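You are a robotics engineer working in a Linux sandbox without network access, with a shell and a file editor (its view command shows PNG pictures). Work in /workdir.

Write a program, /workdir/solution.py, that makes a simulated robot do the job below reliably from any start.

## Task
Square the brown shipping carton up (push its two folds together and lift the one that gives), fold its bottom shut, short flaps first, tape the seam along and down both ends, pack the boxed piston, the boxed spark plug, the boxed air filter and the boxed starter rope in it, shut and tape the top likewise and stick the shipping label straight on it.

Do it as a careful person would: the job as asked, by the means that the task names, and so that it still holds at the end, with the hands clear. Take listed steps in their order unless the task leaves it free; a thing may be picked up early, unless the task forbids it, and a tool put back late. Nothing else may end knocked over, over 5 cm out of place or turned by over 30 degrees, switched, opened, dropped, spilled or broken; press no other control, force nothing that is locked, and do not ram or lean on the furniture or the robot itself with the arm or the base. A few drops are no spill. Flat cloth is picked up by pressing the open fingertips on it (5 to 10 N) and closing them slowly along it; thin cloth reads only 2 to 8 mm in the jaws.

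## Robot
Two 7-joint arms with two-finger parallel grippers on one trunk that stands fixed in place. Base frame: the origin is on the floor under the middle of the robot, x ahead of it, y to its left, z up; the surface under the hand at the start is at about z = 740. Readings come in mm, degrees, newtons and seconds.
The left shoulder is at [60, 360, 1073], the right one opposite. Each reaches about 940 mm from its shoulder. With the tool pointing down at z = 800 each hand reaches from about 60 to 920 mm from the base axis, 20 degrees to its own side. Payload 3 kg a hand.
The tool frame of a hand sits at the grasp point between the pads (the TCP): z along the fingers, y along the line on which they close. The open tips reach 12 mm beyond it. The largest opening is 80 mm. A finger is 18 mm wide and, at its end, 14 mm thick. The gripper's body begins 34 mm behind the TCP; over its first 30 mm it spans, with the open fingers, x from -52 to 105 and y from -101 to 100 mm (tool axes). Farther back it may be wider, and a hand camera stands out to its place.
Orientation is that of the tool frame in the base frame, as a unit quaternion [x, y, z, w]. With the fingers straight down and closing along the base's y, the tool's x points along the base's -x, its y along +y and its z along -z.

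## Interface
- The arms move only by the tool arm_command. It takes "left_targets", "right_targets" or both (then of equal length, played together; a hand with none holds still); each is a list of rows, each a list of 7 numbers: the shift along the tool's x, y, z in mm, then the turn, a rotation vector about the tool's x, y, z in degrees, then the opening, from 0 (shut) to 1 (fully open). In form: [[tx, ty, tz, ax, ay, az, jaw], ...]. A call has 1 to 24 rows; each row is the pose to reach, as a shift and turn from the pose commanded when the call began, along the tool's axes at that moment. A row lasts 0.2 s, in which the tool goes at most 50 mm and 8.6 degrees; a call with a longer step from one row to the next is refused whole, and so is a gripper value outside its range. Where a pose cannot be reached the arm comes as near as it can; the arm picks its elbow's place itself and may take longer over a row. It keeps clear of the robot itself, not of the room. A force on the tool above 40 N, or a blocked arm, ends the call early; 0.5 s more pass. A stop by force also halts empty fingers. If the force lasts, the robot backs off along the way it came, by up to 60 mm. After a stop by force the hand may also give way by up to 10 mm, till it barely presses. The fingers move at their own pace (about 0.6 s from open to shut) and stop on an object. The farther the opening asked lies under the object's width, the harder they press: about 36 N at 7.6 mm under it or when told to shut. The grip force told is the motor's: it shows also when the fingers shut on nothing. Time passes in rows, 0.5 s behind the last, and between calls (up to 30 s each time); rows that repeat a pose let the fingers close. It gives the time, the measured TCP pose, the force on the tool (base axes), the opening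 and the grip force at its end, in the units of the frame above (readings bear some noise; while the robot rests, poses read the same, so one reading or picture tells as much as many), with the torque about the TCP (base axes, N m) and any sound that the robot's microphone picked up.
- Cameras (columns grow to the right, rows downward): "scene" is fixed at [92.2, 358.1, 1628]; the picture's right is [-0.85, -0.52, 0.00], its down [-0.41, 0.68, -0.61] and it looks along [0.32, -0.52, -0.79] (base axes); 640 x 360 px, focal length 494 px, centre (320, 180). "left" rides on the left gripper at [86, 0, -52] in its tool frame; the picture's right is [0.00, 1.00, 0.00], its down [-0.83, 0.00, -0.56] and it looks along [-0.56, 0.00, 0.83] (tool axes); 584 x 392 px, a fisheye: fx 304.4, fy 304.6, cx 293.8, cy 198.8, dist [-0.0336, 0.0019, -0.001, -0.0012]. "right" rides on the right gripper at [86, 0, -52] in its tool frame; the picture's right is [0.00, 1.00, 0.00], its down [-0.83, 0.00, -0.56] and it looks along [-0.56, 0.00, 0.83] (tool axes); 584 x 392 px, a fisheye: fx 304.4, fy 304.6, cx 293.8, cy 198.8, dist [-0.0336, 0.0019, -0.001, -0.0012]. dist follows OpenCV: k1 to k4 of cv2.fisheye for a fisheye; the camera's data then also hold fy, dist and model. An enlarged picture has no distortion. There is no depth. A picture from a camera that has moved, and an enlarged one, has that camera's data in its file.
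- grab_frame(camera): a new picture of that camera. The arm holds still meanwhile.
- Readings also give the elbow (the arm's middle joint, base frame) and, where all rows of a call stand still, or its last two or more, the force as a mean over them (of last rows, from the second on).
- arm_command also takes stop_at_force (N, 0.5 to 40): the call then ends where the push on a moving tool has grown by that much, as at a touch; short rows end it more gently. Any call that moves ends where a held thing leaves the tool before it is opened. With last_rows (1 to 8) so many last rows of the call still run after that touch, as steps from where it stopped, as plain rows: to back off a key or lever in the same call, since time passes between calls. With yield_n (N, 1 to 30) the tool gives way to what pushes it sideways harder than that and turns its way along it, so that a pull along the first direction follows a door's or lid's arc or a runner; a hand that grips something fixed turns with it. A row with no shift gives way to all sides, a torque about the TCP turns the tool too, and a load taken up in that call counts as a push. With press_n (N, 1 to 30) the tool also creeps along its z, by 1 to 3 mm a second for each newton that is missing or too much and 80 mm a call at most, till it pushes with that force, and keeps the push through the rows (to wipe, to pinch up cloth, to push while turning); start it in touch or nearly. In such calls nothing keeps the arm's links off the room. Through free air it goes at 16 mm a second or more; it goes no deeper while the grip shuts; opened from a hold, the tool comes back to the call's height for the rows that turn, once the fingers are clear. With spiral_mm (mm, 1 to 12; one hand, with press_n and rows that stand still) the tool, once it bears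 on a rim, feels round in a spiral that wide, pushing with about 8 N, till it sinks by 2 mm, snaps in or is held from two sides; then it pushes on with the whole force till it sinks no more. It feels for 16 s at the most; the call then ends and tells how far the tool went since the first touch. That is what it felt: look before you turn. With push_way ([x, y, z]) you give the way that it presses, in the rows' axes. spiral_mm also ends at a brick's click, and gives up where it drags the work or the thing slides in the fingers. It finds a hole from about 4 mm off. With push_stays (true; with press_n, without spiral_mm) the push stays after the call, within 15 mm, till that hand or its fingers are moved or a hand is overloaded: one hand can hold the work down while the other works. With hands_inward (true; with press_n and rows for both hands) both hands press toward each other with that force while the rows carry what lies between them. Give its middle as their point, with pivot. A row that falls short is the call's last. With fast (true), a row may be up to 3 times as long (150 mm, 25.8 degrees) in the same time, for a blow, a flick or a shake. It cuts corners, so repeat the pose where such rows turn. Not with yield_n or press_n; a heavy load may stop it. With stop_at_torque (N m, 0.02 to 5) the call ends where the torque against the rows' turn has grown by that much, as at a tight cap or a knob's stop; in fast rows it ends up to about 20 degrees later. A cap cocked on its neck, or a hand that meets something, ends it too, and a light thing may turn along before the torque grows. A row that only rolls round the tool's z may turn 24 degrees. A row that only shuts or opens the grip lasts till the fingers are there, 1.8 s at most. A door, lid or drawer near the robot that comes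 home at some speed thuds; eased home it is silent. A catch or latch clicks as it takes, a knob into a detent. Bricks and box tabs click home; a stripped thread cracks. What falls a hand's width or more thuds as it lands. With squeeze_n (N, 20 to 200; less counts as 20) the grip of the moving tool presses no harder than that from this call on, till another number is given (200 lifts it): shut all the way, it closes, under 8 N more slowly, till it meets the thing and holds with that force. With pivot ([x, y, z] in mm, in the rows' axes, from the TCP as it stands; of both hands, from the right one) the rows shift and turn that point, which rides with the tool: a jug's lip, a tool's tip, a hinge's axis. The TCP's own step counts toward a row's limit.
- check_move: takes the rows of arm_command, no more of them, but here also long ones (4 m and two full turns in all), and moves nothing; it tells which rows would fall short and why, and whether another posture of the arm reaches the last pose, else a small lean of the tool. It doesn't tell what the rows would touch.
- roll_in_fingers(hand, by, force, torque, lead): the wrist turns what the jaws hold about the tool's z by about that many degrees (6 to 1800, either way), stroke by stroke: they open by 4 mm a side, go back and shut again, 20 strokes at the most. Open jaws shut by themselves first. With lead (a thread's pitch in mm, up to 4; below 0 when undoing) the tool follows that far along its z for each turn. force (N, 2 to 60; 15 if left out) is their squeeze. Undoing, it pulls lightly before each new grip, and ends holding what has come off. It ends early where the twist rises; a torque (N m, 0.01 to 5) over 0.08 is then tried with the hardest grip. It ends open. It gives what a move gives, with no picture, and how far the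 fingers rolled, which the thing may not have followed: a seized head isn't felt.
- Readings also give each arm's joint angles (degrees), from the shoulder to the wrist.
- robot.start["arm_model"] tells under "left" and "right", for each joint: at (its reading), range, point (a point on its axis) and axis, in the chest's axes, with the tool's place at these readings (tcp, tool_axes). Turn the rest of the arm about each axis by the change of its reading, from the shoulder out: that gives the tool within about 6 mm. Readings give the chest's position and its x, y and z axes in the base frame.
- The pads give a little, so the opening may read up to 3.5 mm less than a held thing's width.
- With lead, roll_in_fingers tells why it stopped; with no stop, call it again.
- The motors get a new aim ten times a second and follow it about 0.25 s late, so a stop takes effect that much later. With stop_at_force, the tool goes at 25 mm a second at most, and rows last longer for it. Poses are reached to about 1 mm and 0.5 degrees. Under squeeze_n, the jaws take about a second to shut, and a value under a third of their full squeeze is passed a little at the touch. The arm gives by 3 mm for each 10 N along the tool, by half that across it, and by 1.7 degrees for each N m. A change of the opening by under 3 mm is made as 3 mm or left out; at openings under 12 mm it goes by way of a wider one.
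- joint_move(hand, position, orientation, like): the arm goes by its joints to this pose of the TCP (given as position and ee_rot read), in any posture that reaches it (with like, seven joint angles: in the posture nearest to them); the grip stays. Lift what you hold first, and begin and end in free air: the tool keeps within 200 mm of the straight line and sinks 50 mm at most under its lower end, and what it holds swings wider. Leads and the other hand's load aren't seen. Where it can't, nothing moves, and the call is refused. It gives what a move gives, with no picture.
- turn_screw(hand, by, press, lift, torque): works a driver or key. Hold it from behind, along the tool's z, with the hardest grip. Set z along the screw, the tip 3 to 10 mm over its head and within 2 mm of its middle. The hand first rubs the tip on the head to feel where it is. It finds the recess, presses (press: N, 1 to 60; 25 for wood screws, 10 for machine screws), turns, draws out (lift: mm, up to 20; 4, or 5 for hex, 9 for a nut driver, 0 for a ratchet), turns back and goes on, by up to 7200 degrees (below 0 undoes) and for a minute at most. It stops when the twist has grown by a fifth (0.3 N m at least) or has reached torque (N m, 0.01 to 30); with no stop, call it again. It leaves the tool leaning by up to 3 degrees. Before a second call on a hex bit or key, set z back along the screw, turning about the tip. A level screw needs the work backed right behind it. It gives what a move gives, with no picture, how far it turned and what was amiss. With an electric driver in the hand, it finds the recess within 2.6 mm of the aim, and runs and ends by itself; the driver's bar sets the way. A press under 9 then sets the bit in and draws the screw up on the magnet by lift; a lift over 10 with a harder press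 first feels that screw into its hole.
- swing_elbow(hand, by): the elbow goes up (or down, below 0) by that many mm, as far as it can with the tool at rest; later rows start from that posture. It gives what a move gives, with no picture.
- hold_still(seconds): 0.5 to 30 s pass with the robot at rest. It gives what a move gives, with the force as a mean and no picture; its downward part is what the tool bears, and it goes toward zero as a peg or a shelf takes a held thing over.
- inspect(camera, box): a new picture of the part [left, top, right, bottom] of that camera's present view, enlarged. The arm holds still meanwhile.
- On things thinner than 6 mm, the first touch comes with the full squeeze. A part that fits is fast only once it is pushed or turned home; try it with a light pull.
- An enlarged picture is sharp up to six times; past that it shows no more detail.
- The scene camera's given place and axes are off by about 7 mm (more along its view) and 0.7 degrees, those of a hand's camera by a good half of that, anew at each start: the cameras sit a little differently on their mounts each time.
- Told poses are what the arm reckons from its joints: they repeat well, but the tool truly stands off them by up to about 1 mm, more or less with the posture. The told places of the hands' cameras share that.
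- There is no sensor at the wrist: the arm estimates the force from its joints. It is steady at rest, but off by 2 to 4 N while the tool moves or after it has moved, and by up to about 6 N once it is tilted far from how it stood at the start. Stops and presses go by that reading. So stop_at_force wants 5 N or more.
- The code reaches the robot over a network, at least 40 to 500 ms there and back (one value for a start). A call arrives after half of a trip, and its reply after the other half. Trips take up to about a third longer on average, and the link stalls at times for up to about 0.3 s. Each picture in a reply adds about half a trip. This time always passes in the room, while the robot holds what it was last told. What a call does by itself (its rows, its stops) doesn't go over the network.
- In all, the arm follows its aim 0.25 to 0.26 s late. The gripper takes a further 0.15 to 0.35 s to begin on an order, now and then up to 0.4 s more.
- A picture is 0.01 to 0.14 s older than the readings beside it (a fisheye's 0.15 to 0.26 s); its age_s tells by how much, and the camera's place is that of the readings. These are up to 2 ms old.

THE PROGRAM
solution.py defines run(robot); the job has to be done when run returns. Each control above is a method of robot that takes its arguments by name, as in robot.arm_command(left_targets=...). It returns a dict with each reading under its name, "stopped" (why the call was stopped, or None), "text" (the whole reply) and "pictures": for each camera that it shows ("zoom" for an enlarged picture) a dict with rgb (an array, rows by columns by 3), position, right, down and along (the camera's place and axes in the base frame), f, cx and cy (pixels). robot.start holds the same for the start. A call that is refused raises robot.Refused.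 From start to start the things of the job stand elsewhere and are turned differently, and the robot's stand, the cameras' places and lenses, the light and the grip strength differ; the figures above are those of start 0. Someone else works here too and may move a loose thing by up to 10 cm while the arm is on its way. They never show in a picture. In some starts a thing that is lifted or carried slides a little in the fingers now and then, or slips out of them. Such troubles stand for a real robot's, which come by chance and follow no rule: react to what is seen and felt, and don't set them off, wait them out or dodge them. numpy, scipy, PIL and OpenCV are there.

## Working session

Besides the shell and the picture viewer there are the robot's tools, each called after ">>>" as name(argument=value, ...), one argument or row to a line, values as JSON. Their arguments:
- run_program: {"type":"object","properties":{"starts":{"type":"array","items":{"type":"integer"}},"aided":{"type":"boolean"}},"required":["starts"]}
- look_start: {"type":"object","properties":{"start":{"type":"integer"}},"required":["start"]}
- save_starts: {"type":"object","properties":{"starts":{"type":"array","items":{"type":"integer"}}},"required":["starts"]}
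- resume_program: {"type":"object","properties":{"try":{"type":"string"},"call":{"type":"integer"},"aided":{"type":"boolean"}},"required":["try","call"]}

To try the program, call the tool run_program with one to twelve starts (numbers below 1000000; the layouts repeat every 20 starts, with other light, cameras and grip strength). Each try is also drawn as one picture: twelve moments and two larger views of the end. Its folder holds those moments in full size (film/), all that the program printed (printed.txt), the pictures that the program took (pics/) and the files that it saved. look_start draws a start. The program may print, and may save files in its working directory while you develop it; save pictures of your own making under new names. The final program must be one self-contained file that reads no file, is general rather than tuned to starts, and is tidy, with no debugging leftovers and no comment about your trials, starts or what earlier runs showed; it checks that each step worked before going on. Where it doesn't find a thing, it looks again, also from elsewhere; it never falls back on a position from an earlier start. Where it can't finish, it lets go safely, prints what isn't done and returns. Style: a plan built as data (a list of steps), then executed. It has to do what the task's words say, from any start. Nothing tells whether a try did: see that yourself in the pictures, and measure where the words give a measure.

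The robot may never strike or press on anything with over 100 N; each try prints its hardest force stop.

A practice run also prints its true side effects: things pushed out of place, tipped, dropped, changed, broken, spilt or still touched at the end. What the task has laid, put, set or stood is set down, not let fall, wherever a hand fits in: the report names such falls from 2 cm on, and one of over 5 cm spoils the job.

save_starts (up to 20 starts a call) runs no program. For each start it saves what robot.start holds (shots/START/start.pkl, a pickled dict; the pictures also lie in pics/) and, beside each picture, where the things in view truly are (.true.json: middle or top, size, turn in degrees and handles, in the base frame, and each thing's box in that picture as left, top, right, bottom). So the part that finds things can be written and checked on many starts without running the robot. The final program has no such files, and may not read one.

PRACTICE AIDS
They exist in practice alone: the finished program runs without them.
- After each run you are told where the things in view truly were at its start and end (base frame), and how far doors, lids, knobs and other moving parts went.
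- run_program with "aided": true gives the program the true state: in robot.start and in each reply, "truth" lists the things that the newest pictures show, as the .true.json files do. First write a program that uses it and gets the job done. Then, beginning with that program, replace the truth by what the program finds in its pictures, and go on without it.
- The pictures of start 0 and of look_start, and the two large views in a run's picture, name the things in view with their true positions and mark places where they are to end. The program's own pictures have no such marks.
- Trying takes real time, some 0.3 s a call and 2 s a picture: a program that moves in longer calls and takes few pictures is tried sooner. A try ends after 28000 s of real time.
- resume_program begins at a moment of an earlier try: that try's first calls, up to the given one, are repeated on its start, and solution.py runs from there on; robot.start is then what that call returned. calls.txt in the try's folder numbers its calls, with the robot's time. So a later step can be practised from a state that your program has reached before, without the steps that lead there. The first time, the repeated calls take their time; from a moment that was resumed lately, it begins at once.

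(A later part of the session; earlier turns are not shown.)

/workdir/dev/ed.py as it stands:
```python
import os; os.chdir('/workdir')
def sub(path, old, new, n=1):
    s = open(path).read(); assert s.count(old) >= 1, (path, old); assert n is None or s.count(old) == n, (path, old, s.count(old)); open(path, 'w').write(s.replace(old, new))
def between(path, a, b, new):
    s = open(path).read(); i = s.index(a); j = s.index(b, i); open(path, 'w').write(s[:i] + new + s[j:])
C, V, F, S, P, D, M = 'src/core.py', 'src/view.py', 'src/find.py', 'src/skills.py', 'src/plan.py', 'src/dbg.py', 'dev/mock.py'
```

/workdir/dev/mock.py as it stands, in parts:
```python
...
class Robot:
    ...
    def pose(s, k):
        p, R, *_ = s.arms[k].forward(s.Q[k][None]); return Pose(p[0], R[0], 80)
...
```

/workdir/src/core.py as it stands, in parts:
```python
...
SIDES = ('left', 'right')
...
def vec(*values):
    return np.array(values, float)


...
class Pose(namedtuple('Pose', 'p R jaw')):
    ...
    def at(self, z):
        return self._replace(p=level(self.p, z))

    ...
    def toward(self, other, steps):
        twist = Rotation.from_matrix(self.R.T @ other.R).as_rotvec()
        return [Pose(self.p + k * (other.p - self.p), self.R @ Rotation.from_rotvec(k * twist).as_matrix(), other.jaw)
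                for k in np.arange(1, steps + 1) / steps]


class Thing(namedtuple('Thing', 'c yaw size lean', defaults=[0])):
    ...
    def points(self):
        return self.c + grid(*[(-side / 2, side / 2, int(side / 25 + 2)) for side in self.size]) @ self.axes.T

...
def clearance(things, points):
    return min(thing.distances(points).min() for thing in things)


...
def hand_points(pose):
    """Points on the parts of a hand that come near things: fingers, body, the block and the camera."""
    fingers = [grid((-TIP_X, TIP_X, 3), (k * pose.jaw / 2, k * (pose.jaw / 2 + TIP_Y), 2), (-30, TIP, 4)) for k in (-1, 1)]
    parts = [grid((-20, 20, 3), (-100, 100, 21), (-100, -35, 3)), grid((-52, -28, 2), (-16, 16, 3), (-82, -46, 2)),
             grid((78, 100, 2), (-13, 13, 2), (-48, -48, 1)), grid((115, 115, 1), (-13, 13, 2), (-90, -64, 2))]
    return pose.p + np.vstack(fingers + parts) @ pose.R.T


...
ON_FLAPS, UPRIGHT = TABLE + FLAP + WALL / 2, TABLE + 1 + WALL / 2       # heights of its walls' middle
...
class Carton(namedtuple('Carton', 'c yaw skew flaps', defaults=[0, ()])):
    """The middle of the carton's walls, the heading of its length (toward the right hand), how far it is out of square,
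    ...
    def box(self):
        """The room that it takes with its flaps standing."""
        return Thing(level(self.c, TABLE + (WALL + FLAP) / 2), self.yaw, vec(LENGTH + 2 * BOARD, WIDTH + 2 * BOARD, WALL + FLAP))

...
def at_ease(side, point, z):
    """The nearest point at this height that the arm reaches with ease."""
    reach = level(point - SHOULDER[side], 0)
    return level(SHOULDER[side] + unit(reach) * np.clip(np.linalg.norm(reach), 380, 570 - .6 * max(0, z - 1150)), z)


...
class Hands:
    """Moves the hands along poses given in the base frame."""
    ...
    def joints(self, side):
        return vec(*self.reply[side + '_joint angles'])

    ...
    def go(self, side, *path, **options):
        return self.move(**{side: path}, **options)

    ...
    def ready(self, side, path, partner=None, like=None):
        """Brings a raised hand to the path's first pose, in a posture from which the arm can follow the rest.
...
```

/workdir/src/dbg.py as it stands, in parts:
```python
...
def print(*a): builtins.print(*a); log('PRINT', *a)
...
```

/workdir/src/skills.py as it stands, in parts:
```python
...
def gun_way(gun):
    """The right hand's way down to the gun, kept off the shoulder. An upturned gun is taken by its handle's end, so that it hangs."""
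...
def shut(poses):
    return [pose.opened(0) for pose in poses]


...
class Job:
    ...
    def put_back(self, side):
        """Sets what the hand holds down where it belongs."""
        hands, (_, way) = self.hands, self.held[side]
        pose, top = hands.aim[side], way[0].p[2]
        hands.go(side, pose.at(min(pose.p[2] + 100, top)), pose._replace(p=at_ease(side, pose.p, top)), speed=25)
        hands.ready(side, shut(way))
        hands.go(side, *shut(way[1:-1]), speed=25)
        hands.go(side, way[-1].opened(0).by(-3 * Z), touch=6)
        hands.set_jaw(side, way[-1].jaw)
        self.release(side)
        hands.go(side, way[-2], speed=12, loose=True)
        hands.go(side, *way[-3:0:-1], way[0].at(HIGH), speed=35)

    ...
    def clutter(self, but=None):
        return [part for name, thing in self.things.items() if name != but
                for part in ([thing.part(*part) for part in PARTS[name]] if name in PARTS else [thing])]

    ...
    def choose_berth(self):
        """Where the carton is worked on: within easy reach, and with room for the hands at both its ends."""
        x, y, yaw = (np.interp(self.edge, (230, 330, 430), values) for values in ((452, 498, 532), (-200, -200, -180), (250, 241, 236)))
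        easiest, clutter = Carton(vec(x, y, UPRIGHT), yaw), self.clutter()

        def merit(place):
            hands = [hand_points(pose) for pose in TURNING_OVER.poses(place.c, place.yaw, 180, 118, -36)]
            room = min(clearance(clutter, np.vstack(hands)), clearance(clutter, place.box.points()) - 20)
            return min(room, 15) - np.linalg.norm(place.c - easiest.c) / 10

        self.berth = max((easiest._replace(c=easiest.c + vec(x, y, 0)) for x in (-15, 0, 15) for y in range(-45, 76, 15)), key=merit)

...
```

```bash
cd /workdir; cat src/core.py
```

```text
"""Erects a shipping carton, packs it, tapes it shut and labels it. Lengths in mm, angles in degrees."""
from collections import namedtuple
from copy import copy
from functools import partial
from itertools import combinations, product, zip_longest

import cv2
import numpy as np
from scipy.optimize import differential_evolution, least_squares
from scipy.spatial.distance import cdist
from scipy.spatial.transform import Rotation

# ---------------------------------------------------------------- geometry

X, Y, Z = np.eye(3)
SIDES = ('left', 'right')
TABLE = 740.0
TIP, TIP_X, TIP_Y = 12.4, 8.7, 13.5     # a fingertip's reach past the TCP, half width and thickness


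class Trouble(Exception):
    """Something did not go as planned."""


def require(condition, complaint):
    if not condition:
        raise Trouble(complaint)


def vec(*values):
    return np.array(values, float)


def unit(v):
    return v / np.linalg.norm(v)


def sin(angle):
    return np.sin(np.radians(angle))


def cos(angle):
    return np.cos(np.radians(angle))


def heading(yaw):
    return vec(cos(yaw), sin(yaw), 0)


def yaw_of(v):
    return np.degrees(np.arctan2(v[1], v[0]))


def wrap(angle, period=360):
    return (angle + period / 2) % period - period / 2


def level(p, z):
    return vec(p[0], p[1], z)


def turn(axis, angle):
    return Rotation.from_rotvec(unit(axis) * np.radians(angle)).as_matrix()


def tool_axes(along, camera):
    """Orientation with the fingers along one direction and the camera's side toward another."""
    z = unit(along)
    x = unit(camera - z * (camera @ z))
    return np.column_stack([x, np.cross(z, x), z])


class Pose(namedtuple('Pose', 'p R jaw')):
    """Place, orientation and opening of a hand."""

    def by(self, shift):
        return self._replace(p=self.p + shift)

    def at(self, z):
        return self._replace(p=level(self.p, z))

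    def opened(self, jaw):
        return self._replace(jaw=jaw)

    def gap(self, other):
        return np.linalg.norm(other.p - self.p), np.degrees(Rotation.from_matrix(self.R.T @ other.R).magnitude())

    def toward(self, other, steps):
        twist = Rotation.from_matrix(self.R.T @ other.R).as_rotvec()
        return [Pose(self.p + k * (other.p - self.p), self.R @ Rotation.from_rotvec(k * twist).as_matrix(), other.jaw)
                for k in np.arange(1, steps + 1) / steps]


class Thing(namedtuple('Thing', 'c yaw size lean', defaults=[0])):
    """A box: its middle, the heading of its length, its size, and how far it leans about that length."""

    @property
    def axes(self):
        return turn(Z, self.yaw) @ turn(X, self.lean)

    def part(self, offset, size):
        return Thing(self.c + self.axes @ offset, self.yaw, size)

    def points(self):
        return self.c + grid(*[(-side / 2, side / 2, int(side / 25 + 2)) for side in self.size]) @ self.axes.T

    def distances(self, points):
        """How far the points are from the box, below 0 for those inside."""
        beyond = abs((points - self.c) @ self.axes) - self.size / 2
        return np.linalg.norm(np.maximum(beyond, 0), axis=-1) + np.minimum(beyond.max(-1), 0)


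def clearance(things, points):
    return min(thing.distances(points).min() for thing in things)


def grid(*spans):
    return np.stack(np.meshgrid(*[np.linspace(*span) for span in spans]), -1).reshape(-1, len(spans))


def hand_points(pose):
    """Points on the parts of a hand that come near things: fingers, body, the block and the camera."""
    fingers = [grid((-TIP_X, TIP_X, 3), (k * pose.jaw / 2, k * (pose.jaw / 2 + TIP_Y), 2), (-30, TIP, 4)) for k in (-1, 1)]
    parts = [grid((-20, 20, 3), (-100, 100, 21), (-100, -35, 3)), grid((-52, -28, 2), (-16, 16, 3), (-82, -46, 2)),
             grid((78, 100, 2), (-13, 13, 2), (-48, -48, 1)), grid((115, 115, 1), (-13, 13, 2), (-90, -64, 2))]
    return pose.p + np.vstack(fingers + parts) @ pose.R.T


def steps_between(a, b, mm, degrees):
    length, angle = a.gap(b)
    return int(np.ceil(max(1, length / mm, angle / degrees)))


def on_wall(point, normal, back, tilt, jaw):
    """Both fingertips set edge-on against a wall, the hand coming from `back` and leaning off the wall by tilt.

    Past 90 degrees the tips rock over onto their other edge.
    """
    R = tool_axes(-back * cos(tilt) - normal * sin(tilt), normal * cos(tilt) - back * sin(tilt))
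    rocked = 2 * TIP_X * (tilt > 90)
    return Pose(point - rocked * back - R @ vec(rocked - TIP_X, 0, TIP), R, jaw)


# ---------------------------------------------------------------- the things of the job

LENGTH, WIDTH, WALL, FLAP, BOARD = 240.0, 170.0, 102.0, 85.0, 3.5       # the carton, between its hinges
ON_FLAPS, UPRIGHT = TABLE + FLAP + WALL / 2, TABLE + 1 + WALL / 2       # heights of its walls' middle
BOXES = {'piston': (vec(52, 52, 56), 353, .08), 'spark plug': (vec(86, 26, 26), 281, .25),      # size, hue, least strength of that hue
         'air filter': (vec(80, 54, 34), 135, .12), 'starter rope': (vec(75, 50, 30), 214, .08)}
LABEL, FEEDER, LEAFLET = vec(76, 114, 0), vec(120, 118, 75), vec(420, 4, 296)
HUB, ROLLER, HANDLE_WIDTH = vec(73, 28.5, 0), vec(177, -32, 0), 21.0      # of the tape gun, from the place where it is gripped


class Carton(namedtuple('Carton', 'c yaw skew flaps', defaults=[0, ()])):
    """The middle of the carton's walls, the heading of its length (toward the right hand), how far it is out of square,
    and the angles of those upper flaps that have been folded: right short, left short, near long, far long."""

    @property
    def along(self):
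        return heading(self.yaw)

    @property
    def across(self):
        return heading(self.yaw + 90)

    @property
    def top(self):
        return self.c + (WALL / 2 + BOARD) * Z

    @property
    def box(self):
        """The room that it takes with its flaps standing."""
        return Thing(level(self.c, TABLE + (WALL + FLAP) / 2), self.yaw, vec(LENGTH + 2 * BOARD, WIDTH + 2 * BOARD, WALL + FLAP))

    def outward(self, point):
        """The way off the end wall for a point beyond it, else nothing."""
        along = (point - self.c) @ self.along
        return self.along * np.sign(along) * (abs(along) > LENGTH / 2)


# ---------------------------------------------------------------- arms

HIGH = 1130.0                           # a hand at this height clears all that is on the table
LEFT_BOUND = 520.0                      # the room's wall may stand this near
SHOULDER = {'left': vec(60, 360, 1073), 'right': vec(60, -360, 1073)}
PARKED = {'left': Pose(vec(430, 300, HIGH), tool_axes(-Z, -X), 80), 'right': Pose(vec(430, -520, HIGH), tool_axes(-Z, -X), 80)}
HAND_RODS = [(vec(0, 0, -245), vec(0, 0, -125), 50, 3), (vec(0, -72, -68), vec(0, 72, -68), 34, 4), (vec(-40, 0, -64), vec(96, 0, -64), 24, 3)]


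def at_ease(side, point, z):
    """The nearest point at this height that the arm reaches with ease."""
    reach = level(point - SHOULDER[side], 0)
    return level(SHOULDER[side] + unit(reach) * np.clip(np.linalg.norm(reach), 380, 570 - .6 * max(0, z - 1150)), z)


class Arm:
    """Kinematics of one arm for many postures at once; foretells how it follows a path."""

    def __init__(self, start, side):
        model, chest = start['arm_model'][side], vec(*start['chest position'])
        self.at = vec(*model['at'])
        self.low, self.high = np.array(model['range'], float).T
        self.points = np.array(model['point']) + chest
        self.axes = np.array([unit(vec(*axis)) for axis in model['axis']])
        self.tcp, self.R = vec(*model['tcp']) + chest, np.array(model['tool_axes']).T
        self.forearm = (self.points[4] - self.points[3]) @ self.axes[4]
        self.load = []                  # rods (from, to, radius, balls) of what the hand carries, in its frame
        self.obstacles = []             # tall things on the table

    def forward(self, Q):
        R, shift, points, axes = np.tile(np.eye(3), (len(Q), 1, 1)), 0, [], []
        for i in range(7):
            points.append(R @ self.points[i] + shift)
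            axes.append(R @ self.axes[i])
            R = R @ Rotation.from_rotvec(np.radians(Q[:, i:i + 1] - self.at[i]) * self.axes[i]).as_matrix()
            shift = points[-1] - R @ self.points[i]
        return R @ self.tcp + shift, R @ self.R, np.stack(points, 1), np.stack(axes, 1)

    def pose(self, posture):
        p, R, *_ = self.forward(posture[None])
        return Pose(p[0], R[0], 0)

    def step(self, Q, pose, damping=1e-5):
        p, R, points, axes = self.forward(Q)
        error = np.c_[(pose.p - p) / 1000, Rotation.from_matrix(pose.R @ R.transpose(0, 2, 1)).as_rotvec()]
        J = np.concatenate([np.cross(axes, p[:, None] - points) / 1000, axes], 2)
        change = np.degrees(J @ np.linalg.solve(J.transpose(0, 2, 1) @ J + damping * np.eye(6), error[..., None]))[..., 0]
        size = abs(change).max(1)
        return Q + change * np.minimum(1, 25 / (size + 1e-9))[:, None], size

    def balls(self, Q):
        """The links and the load as balls: (posture, ball, [x, y, z, radius])."""
        p, R, points, axes = self.forward(Q)
        rods = [(points[:, 1], points[:, 2], 68, 5), (points[:, 3] - 40 * axes[:, 3], points[:, 3] + 40 * axes[:, 3], 60, 2),
                (points[:, 4] - self.forearm * axes[:, 4], points[:, 4], 60, 7),
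                (points[:, 4] - 45 * axes[:, 5], points[:, 4] + 45 * axes[:, 5], 55, 2)]
        rods += [(p + R @ a, p + R @ b, radius, n) for a, b, radius, n in HAND_RODS + self.load]
        return np.stack([np.c_[a + k * (b - a), np.full(len(Q), radius)] for a, b, radius, n in rods for k in np.linspace(0, 1, n)], 1)

    def room(self, balls):
        """Margin to the room's wall and the obstacles."""
        centres, radii = balls[..., :3], balls[..., 3]
        return np.min([LEFT_BOUND - centres[..., 1] - radii] + [thing.distances(centres) - radii + 16 for thing in self.obstacles], (0, 2)) / 2

    def comfort(self, Q, other):
        """Margin to joint ends, a tight elbow, wrist singularity, table, mast, room and the other arm's balls."""
        balls = self.balls(Q)
        centres, radii = balls[..., :3], balls[0, :, 3]
        elbow, wrist = centres[:, 5:7].mean(1), centres[:, 14:16]
        folded = self.high[3] + 11 * np.minimum(0, sin(Q[:, 4])) * abs(sin(Q[:, 2]))
        margins = [np.minimum(Q - self.low, self.high - Q).min(1), 1.5 * (folded - Q[:, 3]), Q[:, 5] - 3, (elbow[:, 2] - 1020) / 4,
                   (wrist[..., 2].min(1) - 820) / 2, (np.hypot(centres[..., 0], centres[..., 1]) - radii - 60).min(1) / 3, self.room(balls)]
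        if other is not None:
            apart = cdist(centres.reshape(-1, 3), other[:, :3]).reshape(len(Q), len(radii), -1) - radii[:, None] - other[:, 3]
            margins.append(apart.min((1, 2)) / 2)
        return np.min(margins, 0)

    def follow(self, Q, path, others):
        """Postures at the path's poses, with the least and the mean comfort on the way."""
        trace, margins = [Q], [self.comfort(Q, others[0])]
        for a, b, before, after in zip(path, path[1:], others, others[1:]):
            n = steps_between(a, b, 25, 6)
            for k, pose in enumerate(a.toward(b, n), 1):
                Q, size = self.step(Q, pose)
                Q, rest = self.step(Q, pose)
                other = None if before is None or after is None else before + (after - before) * k / n
                margins.append(np.min([self.comfort(Q, other), 45 - 1.2 * size, 40 - 10 * rest], 0))
            trace.append(Q)
        return np.stack(trace, 1), np.min(margins, 0), np.mean(margins, 0)

    def best_posture(self, path, now, others=None, like=None):
        """The best way to follow the path, as postures at its poses, and the least comfort on it."""
        Q = np.random.default_rng(0).uniform([-70, -20, -70, 70, -130, 10, -190], [70, 50, 70, 160, 130, 150, 100], (120, 7))
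        if like is not None:
            Q[::2, :3] += like[:3]
        for i in range(30):
            Q, size = self.step(Q, path[0], 1e-2 if i < 15 else 1e-5)
            Q = np.clip(Q, self.low, self.high)
        Q = Q[size < .1]
        if not len(Q):
            return None, -99
        traces, least, mean = self.follow(Q, path, others or [None] * len(path))
        least = np.min([least] + [self.room(self.balls(now + k * (Q - now))) for k in (.2, .4, .6, .8)], 0)
        far = abs(Q[:, 2]) + abs(Q - now).max(1) if like is None else 2 * abs(Q - like).sum(1)
        best = np.argmax(np.minimum(least, 22) + .05 * mean - .015 * far)
        return traces[best], least[best]


class Hands:
    """Moves the hands along poses given in the base frame."""

    def __init__(self, robot):
        self.robot, self.reply, self.heard = robot, robot.start, []
        self.arms = {side: Arm(robot.start, side) for side in SIDES}
        self.aim = {side: self.pose(side) for side in SIDES}

    def pose(self, side):
        R = Rotation.from_quat(self.reply[side + '_ee_rot']).as_matrix()
        return Pose(vec(*self.reply[side + '_position']), R, self.reply[side + '_gripper_width'])

    def force(self, side):
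        return vec(*self.reply[side + '_wrist_force'])

    def wrench(self, side):
        return np.array([self.reply[side + '_wrist_force'], self.reply[side + '_torque']])

    def joints(self, side):
        return vec(*self.reply[side + '_joint angles'])

    def hears(self, sound):
        return any(sound in line for line in self.heard)

    def adopt(self, side):
        self.aim[side] = self.pose(side).opened(self.aim[side].jaw)

    def trim(self, *sides):
        """In free air: takes up the small drift between where the hands were sent and where they are."""
        for side in sides:
            self.aim[side] = self.aim[side]._replace(p=self.pose(side).p)

    def move(self, speed=45, spin=8, touch=None, loose=False, **paths):
        """Plays the hands' paths together, at most `speed` mm and `spin` degrees a row.

        With `touch` (N) the move ends at a contact and tells so. With `loose` it goes on where
        something leaves the fingers. Any other stop is Trouble.
        """
        sides = list(paths)
        rows, last = [], [self.aim[side] for side in sides]
        for poses in zip(*paths.values()):
            n = max(steps_between(a, b, speed, spin) for a, b in zip(last, poses))
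            rows += zip(*(a.toward(b, n) for a, b in zip(last, poses)))
            last = poses
        while rows:
            starts = [self.aim[side] for side in sides]
            n = next((i for i, row in enumerate(rows[:24]) if any(a.gap(b)[1] > 150 for a, b in zip(starts, row))), 24)
            call, rows = rows[:n], rows[n:]
            args = {'stop_at_force': touch} if touch else {}
            for side, start, poses in zip(sides, starts, zip(*call)):
                args[side + '_targets'] = [np.r_[start.R.T @ (q.p - start.p), Rotation.from_matrix(start.R.T @ q.R).as_rotvec(degrees=True),
                                                 np.clip(q.jaw / 80, 0, 1)].tolist() for q in poses]
                self.aim[side] = poses[-1]
            self.reply = self.robot.arm_command(**args)
            self.heard += [line for line in self.reply['text'].splitlines() if 'heard' in line]
            why = self.reply['stopped'] or ('out of reach' if 'out of reach' in self.reply['text'] else None)
            if why:
                for side in sides:
                    self.adopt(side)
                if touch and 'as much as was asked' in why:
                    return True
                if not (loose and 'left the tool' in why):
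                    raise Trouble(why)
                rest = [call[-1]] + rows
                return self.move(speed, spin, touch, loose, **dict(zip(sides, zip(*rest))))
        return False

    def go(self, side, *path, **options):
        return self.move(**{side: path}, **options)

    def both(self, *pairs, **options):
        return self.move(**dict(zip(SIDES, zip(*pairs))), **options)

    def shift(self, side, by, **options):
        return self.go(side, self.aim[side].by(by), **options)

    def set_jaw(self, side, jaw, rows=4):
        self.go(side, *[self.aim[side].opened(jaw)] * rows, loose=True)

    def swing(self, side, pose, posture):
        """Goes to the pose by the joints; tells whether the arm found a way."""
        try:
            self.reply = self.robot.joint_move(hand=side, position=pose.p.tolist(), like=posture.tolist(),
                                               orientation=Rotation.from_matrix(pose.R).as_quat().tolist())
        except self.robot.Refused:
            return False
        self.aim[side] = pose.opened(self.aim[side].jaw)
        if self.reply['stopped']:
            self.adopt(side)
            raise Trouble(self.reply['stopped'])
        return True

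    def ready(self, side, path, partner=None, like=None):
        """Brings a raised hand to the path's first pose, in a posture from which the arm can follow the rest.

        `partner` gives the other arm's postures along the path, if that moves too; `like` is a posture to keep near.
        Returns this arm's postures along the path.
        """
        other = SIDES[side == 'left']
        arm, now = self.arms[side], self.joints(side)
        standing = self.arms[other].balls(self.joints(other)[None])[0]
        others = [standing] * len(path) if partner is None else list(self.arms[other].balls(partner))
        traces, least, _ = arm.follow(now[None], [self.aim[side], *path], [standing, *others])
        trace, direct = traces[0, 1:], least[0]
        if direct < 14 or like is not None:
            better, margin = arm.best_posture(path, now, others, now if arm.load else like)
            if max(direct, margin) < 0:
                raise Trouble(f'the {side} arm has no posture for this')
            if margin > (direct + 3 if like is None else 3):
                if self.swing(side, path[0], better[0]):
                    trace = better
                elif direct < 3:
                    halfway = (now + better[0]) / 2
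                    detours = [(via.at(max(HIGH, path[0].p[2], via.p[2])), posture)
                               for via, posture in ((PARKED[side], arm.at), (arm.pose(halfway), halfway))]
                    require(any(self.swing(side, *detour) and self.swing(side, path[0], better[0]) for detour in detours),
                            f'the {side} arm finds no way there')
                    trace = better
        if abs(self.aim[side].jaw - path[0].jaw) > 1 or max(self.aim[side].gap(path[0])) > 2:
            self.go(side, path[0])
        return trace
```

```bash
cd /workdir; cat > tmp/e1.py <<'EOF'
exec(open('/workdir/dev/ed.py').read())
sub(S, '''        """Where the carton is worked on: within easy reach, and with room for the hands at both its ends."""''',
 '''        """Where the carton is worked on: within easy reach, and with room for the hands at both its ends and at the tape gun."""''')
sub(S, '''        easiest, clutter = Carton(vec(x, y, UPRIGHT), yaw), self.clutter()
''', '''        easiest, clutter = Carton(vec(x, y, UPRIGHT), yaw), self.clutter()
        at_gun = hand_points(gun_way(self.lost.get('tape gun', self.things['tape gun']))[-1])
''')
sub(S, '''clearance(clutter, place.box.points()) - 20)
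''', '''clearance(clutter, place.box.points()) - 20, clearance([place.box], at_gun))
''')
sub(S, "pose.at(min(pose.p[2] + 100, top))", "pose.at(min(pose.p[2] + 60, top))")
EOF
python3 tmp/e1.py; cat dev/mock.py | head -120; cat dev/mall
```

```text
"""usage: python3 dev/mock.py layouts... ; kinematic dry run of the plan in tmp/plan.py"""
import sys, os, pickle, json, glob, builtins, traceback, time
os.chdir('/workdir/tmp')
for f in ('core', 'view', 'find', 'skills', 'plan'): exec(open(f'/workdir/src/{f}.py').read())
np.set_printoptions(precision=0, suppress=True, linewidth=200)
V = os.environ.get('V')
def log(*a):
    if V: print(*a)
def layout(s):
    T = {}
    for f in glob.glob(f'/workdir/shots/{s}/pics/*.true.json'):
        d = json.load(open(f)); d = d['things'] if isinstance(d, dict) else d
        for t in d: T[t['name']] = t
    extra = json.load(open('/workdir/dev/extra.json')).get(str(s), {})
    T.update(extra); return T
def boxpts(x0, x1, y0, y1, z0, z1, n=(3, 3, 3)): return [(x, y, z) for x in np.linspace(x0, x1, n[0]) for y in np.linspace(y0, y1, n[1]) for z in np.linspace(z0, z1, n[2])]
BODY = np.array(boxpts(-20, 20, -100, 100, -36, -100, (2, 11, 3)) + boxpts(-52, -28, -16, 16, -46, -82, (2, 2, 2)) + [(x, y, z) for y in (-13, 13) for x, z in ((78, -48), (95, -59), (115, -72), (105, -90))])
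def mock_points(jaw): return np.vstack([BODY] + [boxpts(-8.7, 8.7, s * jaw / 2, s * (jaw / 2 + 13.5), 12.4, -20, (2, 2, 2)) for s in (-1, 1)])
class Robot:
    class Refused(Exception): pass
    def __init__(s, n):
        s.start = pickle.load(open(f'/workdir/shots/{n}/start.pkl', 'rb')); s.T = layout(n)
        s.arms = {k: Arm(s.start, k) for k in SIDES}; s.Q = {k: vec(*s.start[k + '_joint angles']) for k in SIDES}
        s.aim = {k: s.pose(k) for k in SIDES}; s.t = 0; s.reset(); s.calls = 0; s.jaw = {k: 80 for k in SIDES}
    def reset(s): s.worst = {'left': 99, 'right': 99, 'apart': 999, 'leaf': 999, 'obj': (999, '')}; s.jm = 0
    def pose(s, k):
        p, R, *_ = s.arms[k].forward(s.Q[k][None]); return Pose(p[0], R[0], 80)
    def reply(s, stopped=None, text='heard: snap'):
        r = dict(stopped=stopped, text=text, time=s.t); s.calls += 1
        for k in SIDES:
            q = s.pose(k); r[k + '_position'] = q.p; r[k + '_ee_rot'] = Rotation.from_matrix(q.R).as_quat(); r[k + '_gripper_width'] = s.jaw[k]
            r[k + '_wrist_force'] = vec(0, 0, 0); r[k + '_joint angles'] = s.Q[k]; r[k + '_finger_force'] = 0; r[k + '_torque'] = vec(0, 0, 0)
        return r
    def check(s):
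        B = {k: s.hands.arms[k].balls(s.Q[k][None])[0] for k in SIDES}
        for k in SIDES:
            s.worst[k] = min(s.worst[k], s.hands.arms[k].comfort(s.Q[k][None], None)[0])
            c = B[k][:, :3]; r = B[k][:, 3]; d = s.leaf.distances(c) - r
            if V == '2' and d.min() < min(0, s.worst['leaf']): print(k, d.argmin(), c[d.argmin()], s.Q[k])
            s.worst['leaf'] = min(s.worst['leaf'], d.min())
            q = s.pose(k); P = q.p + mock_points(s.jaw[k]) @ q.R.T
            for name, box in s.boxes.items():
                if any(w in s.step for w in ((['tape the'] if 'gun' in name else ['label'] if name in ('label', 'feeder') else [name]))): continue
                d = abs((P - box.c) @ box.axes) - box.size / 2; d = np.linalg.norm(np.maximum(d, 0), axis=1) + np.minimum(d.max(1), 0)
                e = abs((c[14:19] - box.c) @ box.axes) - box.size / 2; e = np.linalg.norm(np.maximum(e, 0), axis=1) - r[14:19]
                s.worst['obj'] = min(s.worst['obj'], (min(d.min(), e.min()), k[0] + ':' + name))
        s.worst['apart'] = min(s.worst['apart'], (cdist(B['left'][:, :3], B['right'][:, :3]) - B['right'][:, 3] - B['left'][:, 3:]).min())
    def arm_command(s, **kw):
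        rows = {k: kw[k + '_targets'] for k in SIDES if k + '_targets' in kw}; st = dict(s.aim); n = len(next(iter(rows.values()))); assert n <= 24
        for i in range(n):
            for k, rr in rows.items():
                row = np.array(rr[i]); q = Pose(st[k].p + st[k].R @ row[:3], st[k].R @ Rotation.from_rotvec(row[3:6], degrees=True).as_matrix(), 80)
                g = s.aim[k].gap(q); assert kw.get('fast') or (g[0] <= 50.01 and g[1] <= 8.61), g
                s.aim[k] = q; s.jaw[k] = row[6] * 80 or 22
                for _ in range(3): s.Q[k] = np.clip(s.arms[k].step(s.Q[k][None], q)[0][0], s.arms[k].low, s.arms[k].high)
                if max(s.pose(k).gap(q)) > 2: s.aim[k] = s.pose(k); return s.reply(None, 'out of reach')
            s.check(); s.t += .2
        s.t += .9
        return s.reply('as much as was asked' if 'stop_at_force' in kw else None)
    def joint_move(s, hand, position, orientation, like):
        q = Pose(vec(*position), Rotation.from_quat(orientation).as_matrix(), 80); Q = vec(*like)
        for _ in range(5): Q = s.arms[hand].step(Q[None], q)[0][0]
        Q0 = s.Q[hand]; keep = dict(s.worst)
        for k in np.linspace(0, 1, 9):
            s.Q[hand] = Q0 + k * (Q - Q0); s.check()
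        s.worst.update({k: keep[k] for k in SIDES}); s.worst[hand] = min(s.worst[hand], min(s.hands.arms[hand].room(s.hands.arms[hand].balls((Q0 + k * (Q - Q0))[None]))[0] for k in np.linspace(0, 1, 9)))
        if s.hands.arms[hand].load: LOADED.append(int(abs(Q - Q0).max()))
        s.aim[hand] = q; s.jm += 1; s.t += 3.5; log('    jm', hand, Q); return s.reply()
    def hold_still(s, seconds): s.t += seconds; return s.reply()
NAMES = ['q1','q2','q3','q4','q5','q6','q7','sing','elbz','wall','wristz','mast','other']
def parts(arm, q, other=None):
    Q = q[None]; B = arm.balls(Q); centres, radii = B[..., :3], B[0, :, 3]; elbow, wrist = centres[:, 5:7].mean(1), centres[:, 14:16]
    m = [*np.minimum(np.minimum(Q - arm.low, arm.high - Q)[0], [99, 99, 99, 1.5 * (174 + 11 * min(0, sin(q[4])) * abs(sin(q[2])) - q[3]), 99, 99, 99]), q[5] - 3, (elbow[0, 2] - 1020) / 4, arm.room(B)[0], (wrist[..., 2].min() - 820) / 2, (np.hypot(centres[..., 0], centres[..., 1]) - radii - 60).min() / 3,
         99 if other is None else (cdist(centres[0], other[:, :3]) - radii[:, None] - other[:, 3]).min() / 2]
    return f'{NAMES[int(np.argmin(m))]}={min(m):.0f}'
_bp = Arm.best_posture
def best_posture(self, path, now, others=None, like=None):
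    tr, m = _bp(self, path, now, others, like); others = others or [None] * len(path)
    self.why = 'first pose unreachable' if tr is None else f'{m:.0f}: ' + ' '.join(parts(self, q, o) + ('' if max(Pose(*[a[0] for a in self.forward(q[None])[:2]], 0).gap(p)) < 2 else '(FAR)') for q, o, p in zip(tr, others, path)) + f' q0={tr[0]}'
    if V and m < 8: print('      ', self.why)
    return tr, m
Arm.best_posture = best_posture

ROBOT = [None]; LOADED = []
def thing(name):
    t = ROBOT[0].T[name]
    if name == 'red tape gun': return Thing(vec(*t['centre']) + turn(Z, t['yaw']) @ vec(-37.1, -16.9, 0), t['yaw'], vec(0, 0, 0))
    return Thing(vec(*t['centre']), t['yaw'], vec(*t['size']))
class View:
    picture = None
    def __init__(s, *a): pass
    def from_nearer(s, by): return s
def view(self, side): self.views[side] = View(); return self.views[side]
Eyes.view = view
calibrate = lambda views: np.zeros(3)
find_table_edge = lambda views: ROBOT[0].edge
def find_tube(views, guess, reach):
    if reach > 200: c = ROBOT[0].T['brown shipping carton']; return Carton(level(vec(*c['centre']) + 85 * heading(c['yaw']), TABLE + 5), c['yaw'] % 360, -88)
    return guess._replace(c=level(guess.c, TABLE + BOARD + 85 * cos(guess.skew)))
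def find_carton(views, guess, reach): return guess._replace(flaps=(90, 90, 44, 44)[:len(guess.flaps)])
find_shut_carton = lambda views, guess, reach: guess
find_gun = lambda views, guess, reach: thing('red tape gun')
find_box = lambda name, views, guess, reach: thing('boxed ' + name) if reach > 60 else guess
gapes = lambda view, carton: sys._getframe(1).f_code.co_name != 'turn_upright'
taped_share = shows_inside = lambda *a: 1
find_label = lambda views, guess, reach: guess if guess.c[2] > 830 else thing('shipping label')._replace(size=LABEL)
find_leaflet = lambda views, guess, reach: ROBOT[0].leaf
def require(c, m):
    if not c and 'room' in m: raise Trouble(m)
def check_square(self): self.carton = self.carton._replace(skew=0); self.see_carton(find_tube)
def bear(self, pose, normal, force, unloaded):
    off = -normal * (3 if abs(normal[2]) < .5 else 0)
    self.hands.go('right', pose.by(off)); BEARS.append(1)
    if len(BEARS) == int(os.environ.get('INJ', 0)):
        self.hands.robot.reset(); self.let_go(); w = self.hands.robot.worst; print('   let go', self.held.keys(), {k: np.round(v) if k != 'obj' else v for k, v in w.items()}); raise Trouble('injected')
    return off
BEARS = []
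Job.bear = bear
DRAGS, _dc = [], Job.draw_clear
def draw_clear(self, *a): DRAGS.append(1); _dc(self, *a)
#!/bin/bash
cd /workdir; export OMP_NUM_THREADS=1 OPENBLAS_NUM_THREADS=1
(python3 dev/mock.py 0 1 2 3 4 5 6 7 8 9 > tmp/m1 2>&1 &  python3 dev/mock.py 10 11 12 13 14 15 16 17 18 19 > tmp/m2 2>&1; wait); cat tmp/m1 tmp/m2 | cut -c1-${1:-260}
```

```bash
cd /workdir; time python3 dev/mock.py 11 3 2>&1 | tail -30
```

```text
11 e330 t955 c388 cpu46 [568. -65.]287>[-15. -15.]272 L[85] berth[ 498. -155.] L[85] taptop[l2 r15 a4 f122 r:feeder189 j4]
3 e330 t979 c400 cpu45 [ 517. -138.]278>[-75. -15.]260 L[77] berth[ 498. -200.] DRAG air filter L[77]
real	1m32.215s
user	1m31.664s
sys	0m0.406s
```

```bash
cd /workdir; export OMP_NUM_THREADS=1 OPENBLAS_NUM_THREADS=1; (INJ=1 B=8 python3 dev/mock.py 7 2>&1 | tail -8 | cut -c1-300) & (INJ=1 B=8 python3 dev/mock.py 2 2>&1 | tail -8 | cut -c1-300); wait; cat dev/sum; cat src/mk; cat src/dbg.py
```

```text
The right hand is hindered: out of reach.
   let go dict_keys(['right']) {'left': np.float64(23.0), 'right': np.float64(29.0), 'apart': np.float64(20.0), 'leaf': np.float64(234.0), 'obj': (np.float64(270.34840329883116), 'r:feeder')}
7 e430 t319 c129 cpu21 [ 630. -130.]270>[-15.   0.]270 tapbot[l23 r29 a20 f234 r:feeder270 j1] !!injected @roll_tape,bear
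   let go dict_keys([]) {'left': np.float64(19.0), 'right': np.float64(13.0), 'apart': np.float64(6.0), 'leaf': np.float64(124.0), 'obj': (np.float64(233.52918161455378), 'r:feeder')}
2 e230 t340 c137 cpu22 [ 413. -197.]279>[60.  0.]272 L[87, 127] tapbot[l19 r13 a6 f124 r:feeder234 j2] !!injected @roll_tape,bear
#!/bin/bash
# dev/sum NNN : troubles of each start of a run
for d in /workdir/runs/$1_*; do echo "## $(basename $d) $(grep '^==' $d/log.txt | tail -1) grip $(grep -o ' g[0-9]* T' $d/log.txt | sort | uniq -c | sort -rn | head -1 | awk '{print $2}')"
awk '/^== /{s=$2} /PRINT|STOP|REFUSED|leant|out of reach|thud|Traceback|Error/{ if ($0 !~ /held thing left the tool; the commanded pose is now the measured one$/ || (s!=3&&s!=4&&s!=14&&s!=15)) print s": "$0}' $d/log.txt | sed 's/; the commanded pose.*//; s/  */ /g' | cut -c1-${2:-170} | head -${3:-8}; done
#!/usr/bin/env python3
"""src/mk [-f] [try first_step] [-l last_step] [-x extra.py]: builds solution.py (-f: final, without the development part)"""
import sys, os, pickle, base64, glob, py_compile
os.chdir('/workdir'); a = sys.argv[1:]
def opt(flag):
    if flag in a: i = a.index(flag); v = a[i + 1]; del a[i:i + 2]; return v
last, extra = opt('-l'), opt('-x')
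s = '\n\n\n'.join(open(f'src/{f}.py').read().strip('\n') for f in ('core', 'view', 'find', 'skills', 'plan')) + '\n'
if '-f' not in a:
    state, first, call = '', 0, 0
    if a:
        d = glob.glob(f'runs/{a[0]}*')[0]; first = int(a[1]); call, st = pickle.load(open(f'{d}/s{first:02d}.pkl', 'rb')); state = base64.b64encode(pickle.dumps(st)).decode()
        print('resume', os.path.basename(d), call)
    s += '\n' + open('dev/model.py').read() + f'\nSTATE, FIRST, LAST, CALL0 = {state!r}, {first}, {int(last) + 1 if last else None}, {call}\n' + open('src/dbg.py').read()
    if extra: s += '\n' + open(extra).read()
open('solution.py', 'w').write(s); py_compile.compile('solution.py', doraise=True); print('ok', s.count('\n'), 'lines')


# ================================================================ development only
import sys, pickle, builtins, traceback, time, base64
from PIL import Image
np.set_printoptions(precision=1, suppress=True, linewidth=200)
_LOG = open('log.txt', 'w')
def log(*a): builtins.print(*a, file=_LOG, flush=True)
def print(*a): builtins.print(*a); log('PRINT', *a)
def truth(rep):
    t = rep.get('truth')
    if isinstance(t, dict): t = t['things']
    return {x['name']: x for x in t or []}
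def angles(T):
    c = T.get('brown shipping carton')
    return (f"{c['centre']} {c['yaw']:.0f} {c['tilt']} " if c else '') + ' '.join(sorted(''.join(w[0] for w in n.split()[3:]).rstrip('f') + f"={t['now']:.0f}" for n, t in T.items() if 'now' in t and n.split()[3:] not in (['back', 'wall'],) and (abs(t['now']) > 3.5)))
def true_carton(T):
    g = lambda n, k='centre': vec(*T['brown shipping carton' + n][k]) if 'brown shipping carton' + n in T else None
    pairs = [(g(' left wall'), g(' right wall')), (g(''), g(' back wall'))]
    cs = [(a + b) / 2 for a, b in pairs if a is not None and b is not None]
    t = T.get('brown shipping carton')
    return (np.mean(cs, 0), t['yaw']) if cs and t else None
class Spy:
    def __init__(s, robot):
        s._r = robot; s.start = dict(robot.start); s.Refused = robot.Refused; s.n = 0; s.T = {}; s.where = {}; s.t = 0
        if 'arm_model' not in s.start: s.start['arm_model'] = MODEL['arm_model']; s.start['chest position'] = MODEL['chest position']
    def __getattr__(s, k):
        f = getattr(s._r, k)
        def call(**kw):
            try: r = f(**kw)
            except s.Refused as e: log('   REFUSED', k, str(e)[:150]); s.n += 1; raise
            s.n += 1; s.t = r.get('time', s.t)
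            if k == 'grab_frame':
                s.T = truth(r)
                for n, t in s.T.items():
                    if 'centre' in t and (n == 'brown shipping carton' or 'carton' not in n):
                        if n in s.where and 'carton' not in n and np.linalg.norm(s.where[n] - t['centre']) > 12: log('   MOVED', n, s.where[n], t['centre'], t['yaw'], t.get('tilt'))
                        s.where[n] = vec(*t['centre'])
            if k == 'joint_move': log('   jm', kw['hand'], vec(*r[kw['hand'] + '_joint angles']).round())
            for l in r['text'].split('\n'):
                if l and (('heard' in l) or 'leant' in l or 'out of reach' in l): log(f'   > #{s.n}', l[:150])
            if r.get('stopped') and 'as much as' not in r['stopped']: log(f'   STOP #{s.n}', r['stopped'][:160])
            return r
        return call
_move = Hands.move
def move(self, *a, **k):
    try: return _move(self, *a, **k)
    finally:
        f = sys._getframe(1)
        while f.f_code.co_name in ('go', 'both', 'shift', 'set_jaw', 'move'): f = f.f_back
        s = ''.join(f" | {side[0]} z{self.pose(side).p[2]:.0f} d{self.pose(side).p - self.aim[side].p} F{self.force(side)} w{self.pose(side).jaw}" + (f" g{self.reply[side + '_finger_force']:.0f} T{(self.wrench(side)[1] * 100).round()}" if self.aim[side].jaw == 0 else '') for side in SIDES if self.aim[side].p[2] < HIGH - 5 or self.aim[side].jaw == 0)
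        s += ''.join(f" | q{side[0]} {self.joints(side).round().astype(int).tolist()}".replace(', ', ',') for side in SIDES if side in k)
        if s: log(f"  . #{self.robot.n} {f.f_code.co_name}+{f.f_lineno - f.f_code.co_firstlineno}{s}")
Hands.move = move
_fit, FITS = fit, []
def fit(*a):
    f = _fit(*a); FITS.append(f); return f
_view, NV = Eyes.view, [0]
def view(self, side):
    v = _view(self, side); NV[0] += 1; job = JOB[0]
    pickle.dump(dict(pic=v.picture, T=self.robot.T, mount=self.mounts[side], pose=tuple(self.hands.pose(side)), step=STEP[0], carton=job.carton and tuple(job.carton)), open(f'v{NV[0]:02d}.pkl', 'wb'))
    return v
Eyes.view = view
def logged(name):
    f = globals()[name]
    def g(*a):
        t0 = time.process_time(); r = f(*a); T = JOB[0].hands.robot.T; err = ''
        key = {'find_gun': 'red tape gun', 'find_label': 'shipping label', 'find_box': 'boxed ' + str(a[0])}.get(name)
        if r and key in T:
            c = vec(*T[key]['centre']) + (turn(Z, T[key]['yaw']) @ vec(-37.1, -16.9 * cos(r.lean), 0) if name == 'find_gun' else 0); err = f"err {(r.c - c)[:2]} {wrap(r.yaw - T[key]['yaw'], 90):.1f}"
        if r and isinstance(r, Carton):
            t = true_carton(T); err = (f'err {(r.c - t[0])[:2]} {wrap(r.yaw - t[1], 90):.1f}' if t else '') + f' skew {r.skew:.0f} {vec(*r.flaps).round()} | {angles(T).split("]")[-1]}'
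        log(f'   v{NV[0]:02d}', name[5:], *a[:name == 'find_box'], '/'.join(f'{x.edges:.2f},{x.paint:.2f}' for x in FITS).replace('0.', '.'), f'{r.c[:2]} {r.yaw:.1f}' if r else 'NONE', err, f'{time.process_time() - t0:.0f}s'); FITS.clear()
        return r
    globals()[name] = g
for _n in ('find_tube', 'find_carton', 'find_shut_carton', 'find_gun', 'find_box', 'find_label', 'find_leaflet'): logged(_n)
_tp = taped_share
def taped_share(*a): r = _tp(*a); log(f'   v{NV[0]:02d} taped', round(float(r), 2)); return r
def after(name, side):
    f = getattr(Job, name)
    def g(self, *a): r = f(self, *a); shot(self, side, f'{name}{NV[0]}'); T = self.hands.robot.T.get('red tape gun'); p = self.hands.pose('right'); log('   gun in hand', T and ((vec(*T['centre']) - p.p) @ p.R @ GUN_GRIP.T, T['yaw'], T['tilt'])); return r
    setattr(Job, name, g)
for _n in ('take_gun', 'hold_shut', 'roll_tape'): after(_n, 'right')
_succeeds = succeeds
def succeeds(job, name, deed):
    def traced(job):
        try: deed(job)
        except Trouble: log('   @', [f'{f.name}' for f in traceback.extract_tb(sys.exc_info()[2])][1:]); raise
    return _succeeds(job, name, traced)
JOB, STEP = [None], ['']
def plain(x):
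    if isinstance(x, dict): return {k: plain(v) for k, v in x.items()}
    if isinstance(x, (Thing, Carton, Pose)): return (type(x).__name__, tuple(x))
    return x
def rich(x):
    if isinstance(x, dict): return {k: rich(v) for k, v in x.items()}
    if isinstance(x, tuple): return globals()[x[0]](*x[1])
    return x
def shot(job, side, name):
    rep = job.hands.robot.grab_frame(camera=side); Image.fromarray(rep['pictures'][side]['rgb']).save(name + '.png')
    pickle.dump(dict(pic=rep['pictures'][side], T=truth(rep), mount=job.eyes.mounts.get(side), pose=side in SIDES and tuple(job.hands.pose(side)), carton=tuple(job.carton)), open(f'w_{name}.pkl', 'wb'))
def start_job(robot):
    job = JOB[0] = Job(Spy(robot))
    if STATE:
        st = rich(pickle.loads(base64.b64decode(STATE))); st.pop('rests', 0); job.eyes.mounts = st.pop('mounts'); job.hands.aim = st.pop('aim'); job.__dict__.update(st)
        for arm in job.hands.arms.values(): arm.obstacles = [job.things['leaflet']]
    return job
def run(robot):
    job = start_job(robot); t0 = time.time()
    for i, step in list(enumerate(PLAN))[FIRST:LAST]:
        STEP[0] = step.name; log(f'== {i} {step.name} [{job.hands.robot.t:.0f}s] #{job.hands.robot.n} real {time.time() - t0:.0f}')
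        st = {k: v for k, v in job.__dict__.items() if k not in ('hands', 'eyes', 'sight')}
        pickle.dump((CALL0 + job.hands.robot.n, plain(dict(st, mounts=job.eyes.mounts, aim=job.hands.aim))), open(f's{i:02d}.pkl', 'wb'))
        try: ok = carry_out(job, step)
        except Exception: log(traceback.format_exc()[-900:]); builtins.print('CRASH', step.name); return
        if not ok:
            print('GAVE UP', step.name)
            if step.vital or job.held: return
    log('== end', f'[{job.hands.robot.t:.0f}s] real {time.time() - t0:.0f}'); builtins.print('done')
```

```bash
cd /workdir; export OMP_NUM_THREADS=1 OPENBLAS_NUM_THREADS=1; sed -n 120,200p dev/mock.py; cat > tmp/plan.py <<'EOF'
_mv = Hands.move
def move(self, *a, **k):
    try: return _mv(self, *a, **k)
    except Trouble as e:
        f = sys._getframe(1)
        while f.f_code.co_name in ('go', 'both', 'shift', 'set_jaw', 'move'): f = f.f_back
        print('TROUBLE', e, f.f_code.co_name, f.f_lineno - f.f_code.co_firstlineno, {s: [p.p for p in k[s]] for s in SIDES if s in k}, self.pose('right').p, self.pose('right').R[:,2]*100, self.joints('right')); raise
Hands.move = move
EOF
INJ=1 B=8 python3 dev/mock.py 7 2>&1 | tail -8 | cut -c1-400
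```

```text
def draw_clear(self, *a): DRAGS.append(1); _dc(self, *a)
Job.draw_clear = draw_clear
if os.path.exists('/workdir/tmp/plan.py'): exec(open('/workdir/tmp/plan.py').read())
def dry(n):
    BEARS.clear(); robot = ROBOT[0] = Robot(n); robot.edge = robot.T['red tape gun']['centre'][0] - 214; lf = json.load(open(f'/workdir/tmp/leaf{n}.json')); robot.leaf = Thing(vec(*lf[:3]), lf[3], LEAFLET, -27)
    job = Job(robot); robot.hands = job.hands; out = []; t0 = time.process_time()
    g, lab = thing('red tape gun'), thing('shipping label')
    robot.boxes = B = {k: thing('boxed ' + k) for k in BOXES}; B['label'] = lab.part(*PARTS['label'][0]); B['feeder'] = lab.part(*PARTS['label'][1])
    B['gunA'] = g.part(vec(-52, 0, 0), vec(130, 22, 28)); B.update({f'gunB{k}': g.part(HUB, vec(106, 28, 52))._replace(yaw=30 * k) for k in range(6)}); B['gunC'] = g.part(vec(177, -32, 0), vec(24, 24, 52))
    for step in PLAN[int(os.environ.get('A', 0)):int(os.environ.get('B', 99))]:
        robot.reset(); bad = ''; name = robot.step = step.name; c0 = job.carton
        try: step.action(job); (check_square if 'square' in name else step.check)(job)
        except Trouble as e: bad = ' !!' + str(e) + ' @' + ','.join(f.name for f in traceback.extract_tb(e.__traceback__)[2:]) + ('\n      ' + job.hands.arms[str(e).split()[1]].why if 'posture' in str(e) else '')
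        if 'square' in name and not bad: out.append(f'{c0.c[:2]}{c0.yaw:.0f}>{(job.carton.c - 45 * job.carton.along - c0.c)[:2]}{job.carton.yaw:.0f}')
        if LOADED: out.append(f'L{LOADED}'); LOADED.clear()
        if 'upright' in name and not bad: out.append(f'berth{job.berth.c[:2]}')
        if 'pack' in name: B.pop(name[9:]); out += ['DRAG ' + name[9:]] * len(DRAGS); DRAGS.clear()
        short = ''.join(w[:3] for w in name.split() if w not in ('the', 'flap', 'fold', 'carton'))
        w = robot.worst; msg = f"{short}[l{w['left']:.0f} r{w['right']:.0f} a{w['apart']:.0f} f{w['leaf']:.0f} {w['obj'][1]}{w['obj'][0]:.0f} j{robot.jm}]{bad}"
        if V or bad or min(w['left'], w['right']) < 2.5 or w['apart'] < 2 or w['leaf'] < 5 or w['obj'][0] < 6: out.append(msg)
        log(msg)
        if bad: break
    print(n, f'e{robot.edge:.0f} t{robot.t:.0f} c{robot.calls} cpu{time.process_time() - t0:.0f}', *([] if V else out), flush=True)
for n in map(int, sys.argv[1:]): dry(n)
TROUBLE out of reach put_back 4 {'right': [array([ 639.,  -22., 1150.]), array([ 490., -109., 1270.])]} [ 636.  -23. 1146.] [-75.  50. -44.] [ -3.  67.  63.  33.   8. 119. -98.]
The right hand is hindered: out of reach.
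   let go dict_keys(['right']) {'left': np.float64(23.0), 'right': np.float64(29.0), 'apart': np.float64(20.0), 'leaf': np.float64(234.0), 'obj': (np.float64(270.34840329883116), 'r:feeder')}
7 e430 t319 c129 cpu19 [ 630. -130.]270>[-15.   0.]270 tapbot[l23 r29 a20 f234 r:feeder270 j1] !!injected @roll_tape,bear
```

```bash
cd /workdir; export OMP_NUM_THREADS=1 OPENBLAS_NUM_THREADS=1; cat > tmp/e1.py <<'EOF'
exec(open('/workdir/dev/ed.py').read())
between(S, "        pose, top = hands.aim[side], way[0].p[2]\n", "        hands.ready(side, shut(way))\n", '''        pose, top = hands.aim[side], way[0].p[2]
        eased = pose._replace(p=at_ease(side, pose.p, top))
        hands.go(side, pose.toward(eased, 4)[0].at(min(pose.p[2] + 100, top)), eased, speed=25)
''')
EOF
python3 tmp/e1.py; grep -n "def put_back" -A 16 src/skills.py; cat dev/ed.py
```

```text
215:    def put_back(self, side):
216-        """Sets what the hand holds down where it belongs."""
217-        hands, (_, way) = self.hands, self.held[side]
218-        pose, top = hands.aim[side], way[0].p[2]
219-        eased = pose._replace(p=at_ease(side, pose.p, top))
220-        hands.go(side, pose.toward(eased, 4)[0].at(min(pose.p[2] + 100, top)), eased, speed=25)
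221-        hands.ready(side, shut(way))
222-        hands.go(side, *shut(way[1:-1]), speed=25)
223-        hands.go(side, way[-1].opened(0).by(-3 * Z), touch=6)
224-        hands.set_jaw(side, way[-1].jaw)
225-        self.release(side)
226-        hands.go(side, way[-2], speed=12, loose=True)
227-        hands.go(side, *way[-3:0:-1], way[0].at(HIGH), speed=35)
228-
229-    def release(self, side):
230-        self.held.pop(side, None)
231-        self.hands.arms[side].load = []
import os; os.chdir('/workdir')
def sub(path, old, new, n=1):
    s = open(path).read(); assert s.count(old) >= 1, (path, old); assert n is None or s.count(old) == n, (path, old, s.count(old)); open(path, 'w').write(s.replace(old, new))
def between(path, a, b, new):
    s = open(path).read(); i = s.index(a); j = s.index(b, i); open(path, 'w').write(s[:i] + new + s[j:])
C, V, F, S, P, D, M = 'src/core.py', 'src/view.py', 'src/find.py', 'src/skills.py', 'src/plan.py', 'src/dbg.py', 'dev/mock.py'
```

```bash
cd /workdir; export OMP_NUM_THREADS=1 OPENBLAS_NUM_THREADS=1; (for i in 1 2; do INJ=$i B=8 python3 dev/mock.py 7 2>&1 | tail -8 | cut -c1-300; done) & (for i in 3 5; do INJ=$i B=19 python3 dev/mock.py 7 2>&1 | tail -8 | cut -c1-300; done); wait
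```

```text
   let go dict_keys([]) {'left': np.float64(23.0), 'right': np.float64(15.0), 'apart': np.float64(20.0), 'leaf': np.float64(148.0), 'obj': (np.float64(270.34840329883116), 'r:feeder')}
7 e430 t338 c135 cpu21 [ 630. -130.]270>[-15.   0.]270 L[73] tapbot[l23 r15 a20 f148 r:feeder270 j2] !!injected @roll_tape,bear
   let go dict_keys([]) {'left': np.float64(12.0), 'right': np.float64(19.0), 'apart': np.float64(62.0), 'leaf': np.float64(148.0), 'obj': (np.float64(307.48057084322755), 'l:air filter')}
7 e430 t376 c147 cpu23 [ 630. -130.]270>[-15.   0.]270 L[81] tapbot[l12 r19 a62 f148 l:air filter307 j2] !!injected @roll_tape,bear
   let go dict_keys([]) {'left': np.float64(23.0), 'right': np.float64(16.0), 'apart': np.float64(13.0), 'leaf': np.float64(148.0), 'obj': (np.float64(322.024447695621), 'l:piston')}
7 e430 t349 c139 cpu21 [ 630. -130.]270>[-15.   0.]270 L[92] tapbot[l23 r16 a13 f148 l:piston322 j2] !!injected @roll_tape,bear
   let go dict_keys([]) {'left': np.float64(21.0), 'right': np.float64(26.0), 'apart': np.float64(1.0), 'leaf': np.float64(148.0), 'obj': (np.float64(196.83999998983552), 'r:feeder')}
7 e430 t820 c334 cpu40 [ 630. -130.]270>[-15.   0.]270 L[79] berth[ 532. -180.] L[77] taptop[l21 r26 a1 f148 r:feeder197 j1] !!injected @roll_tape,bear
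```

```bash
cd /workdir; rm tmp/plan.py; src/mk
```

```text
ok 1772 lines
```

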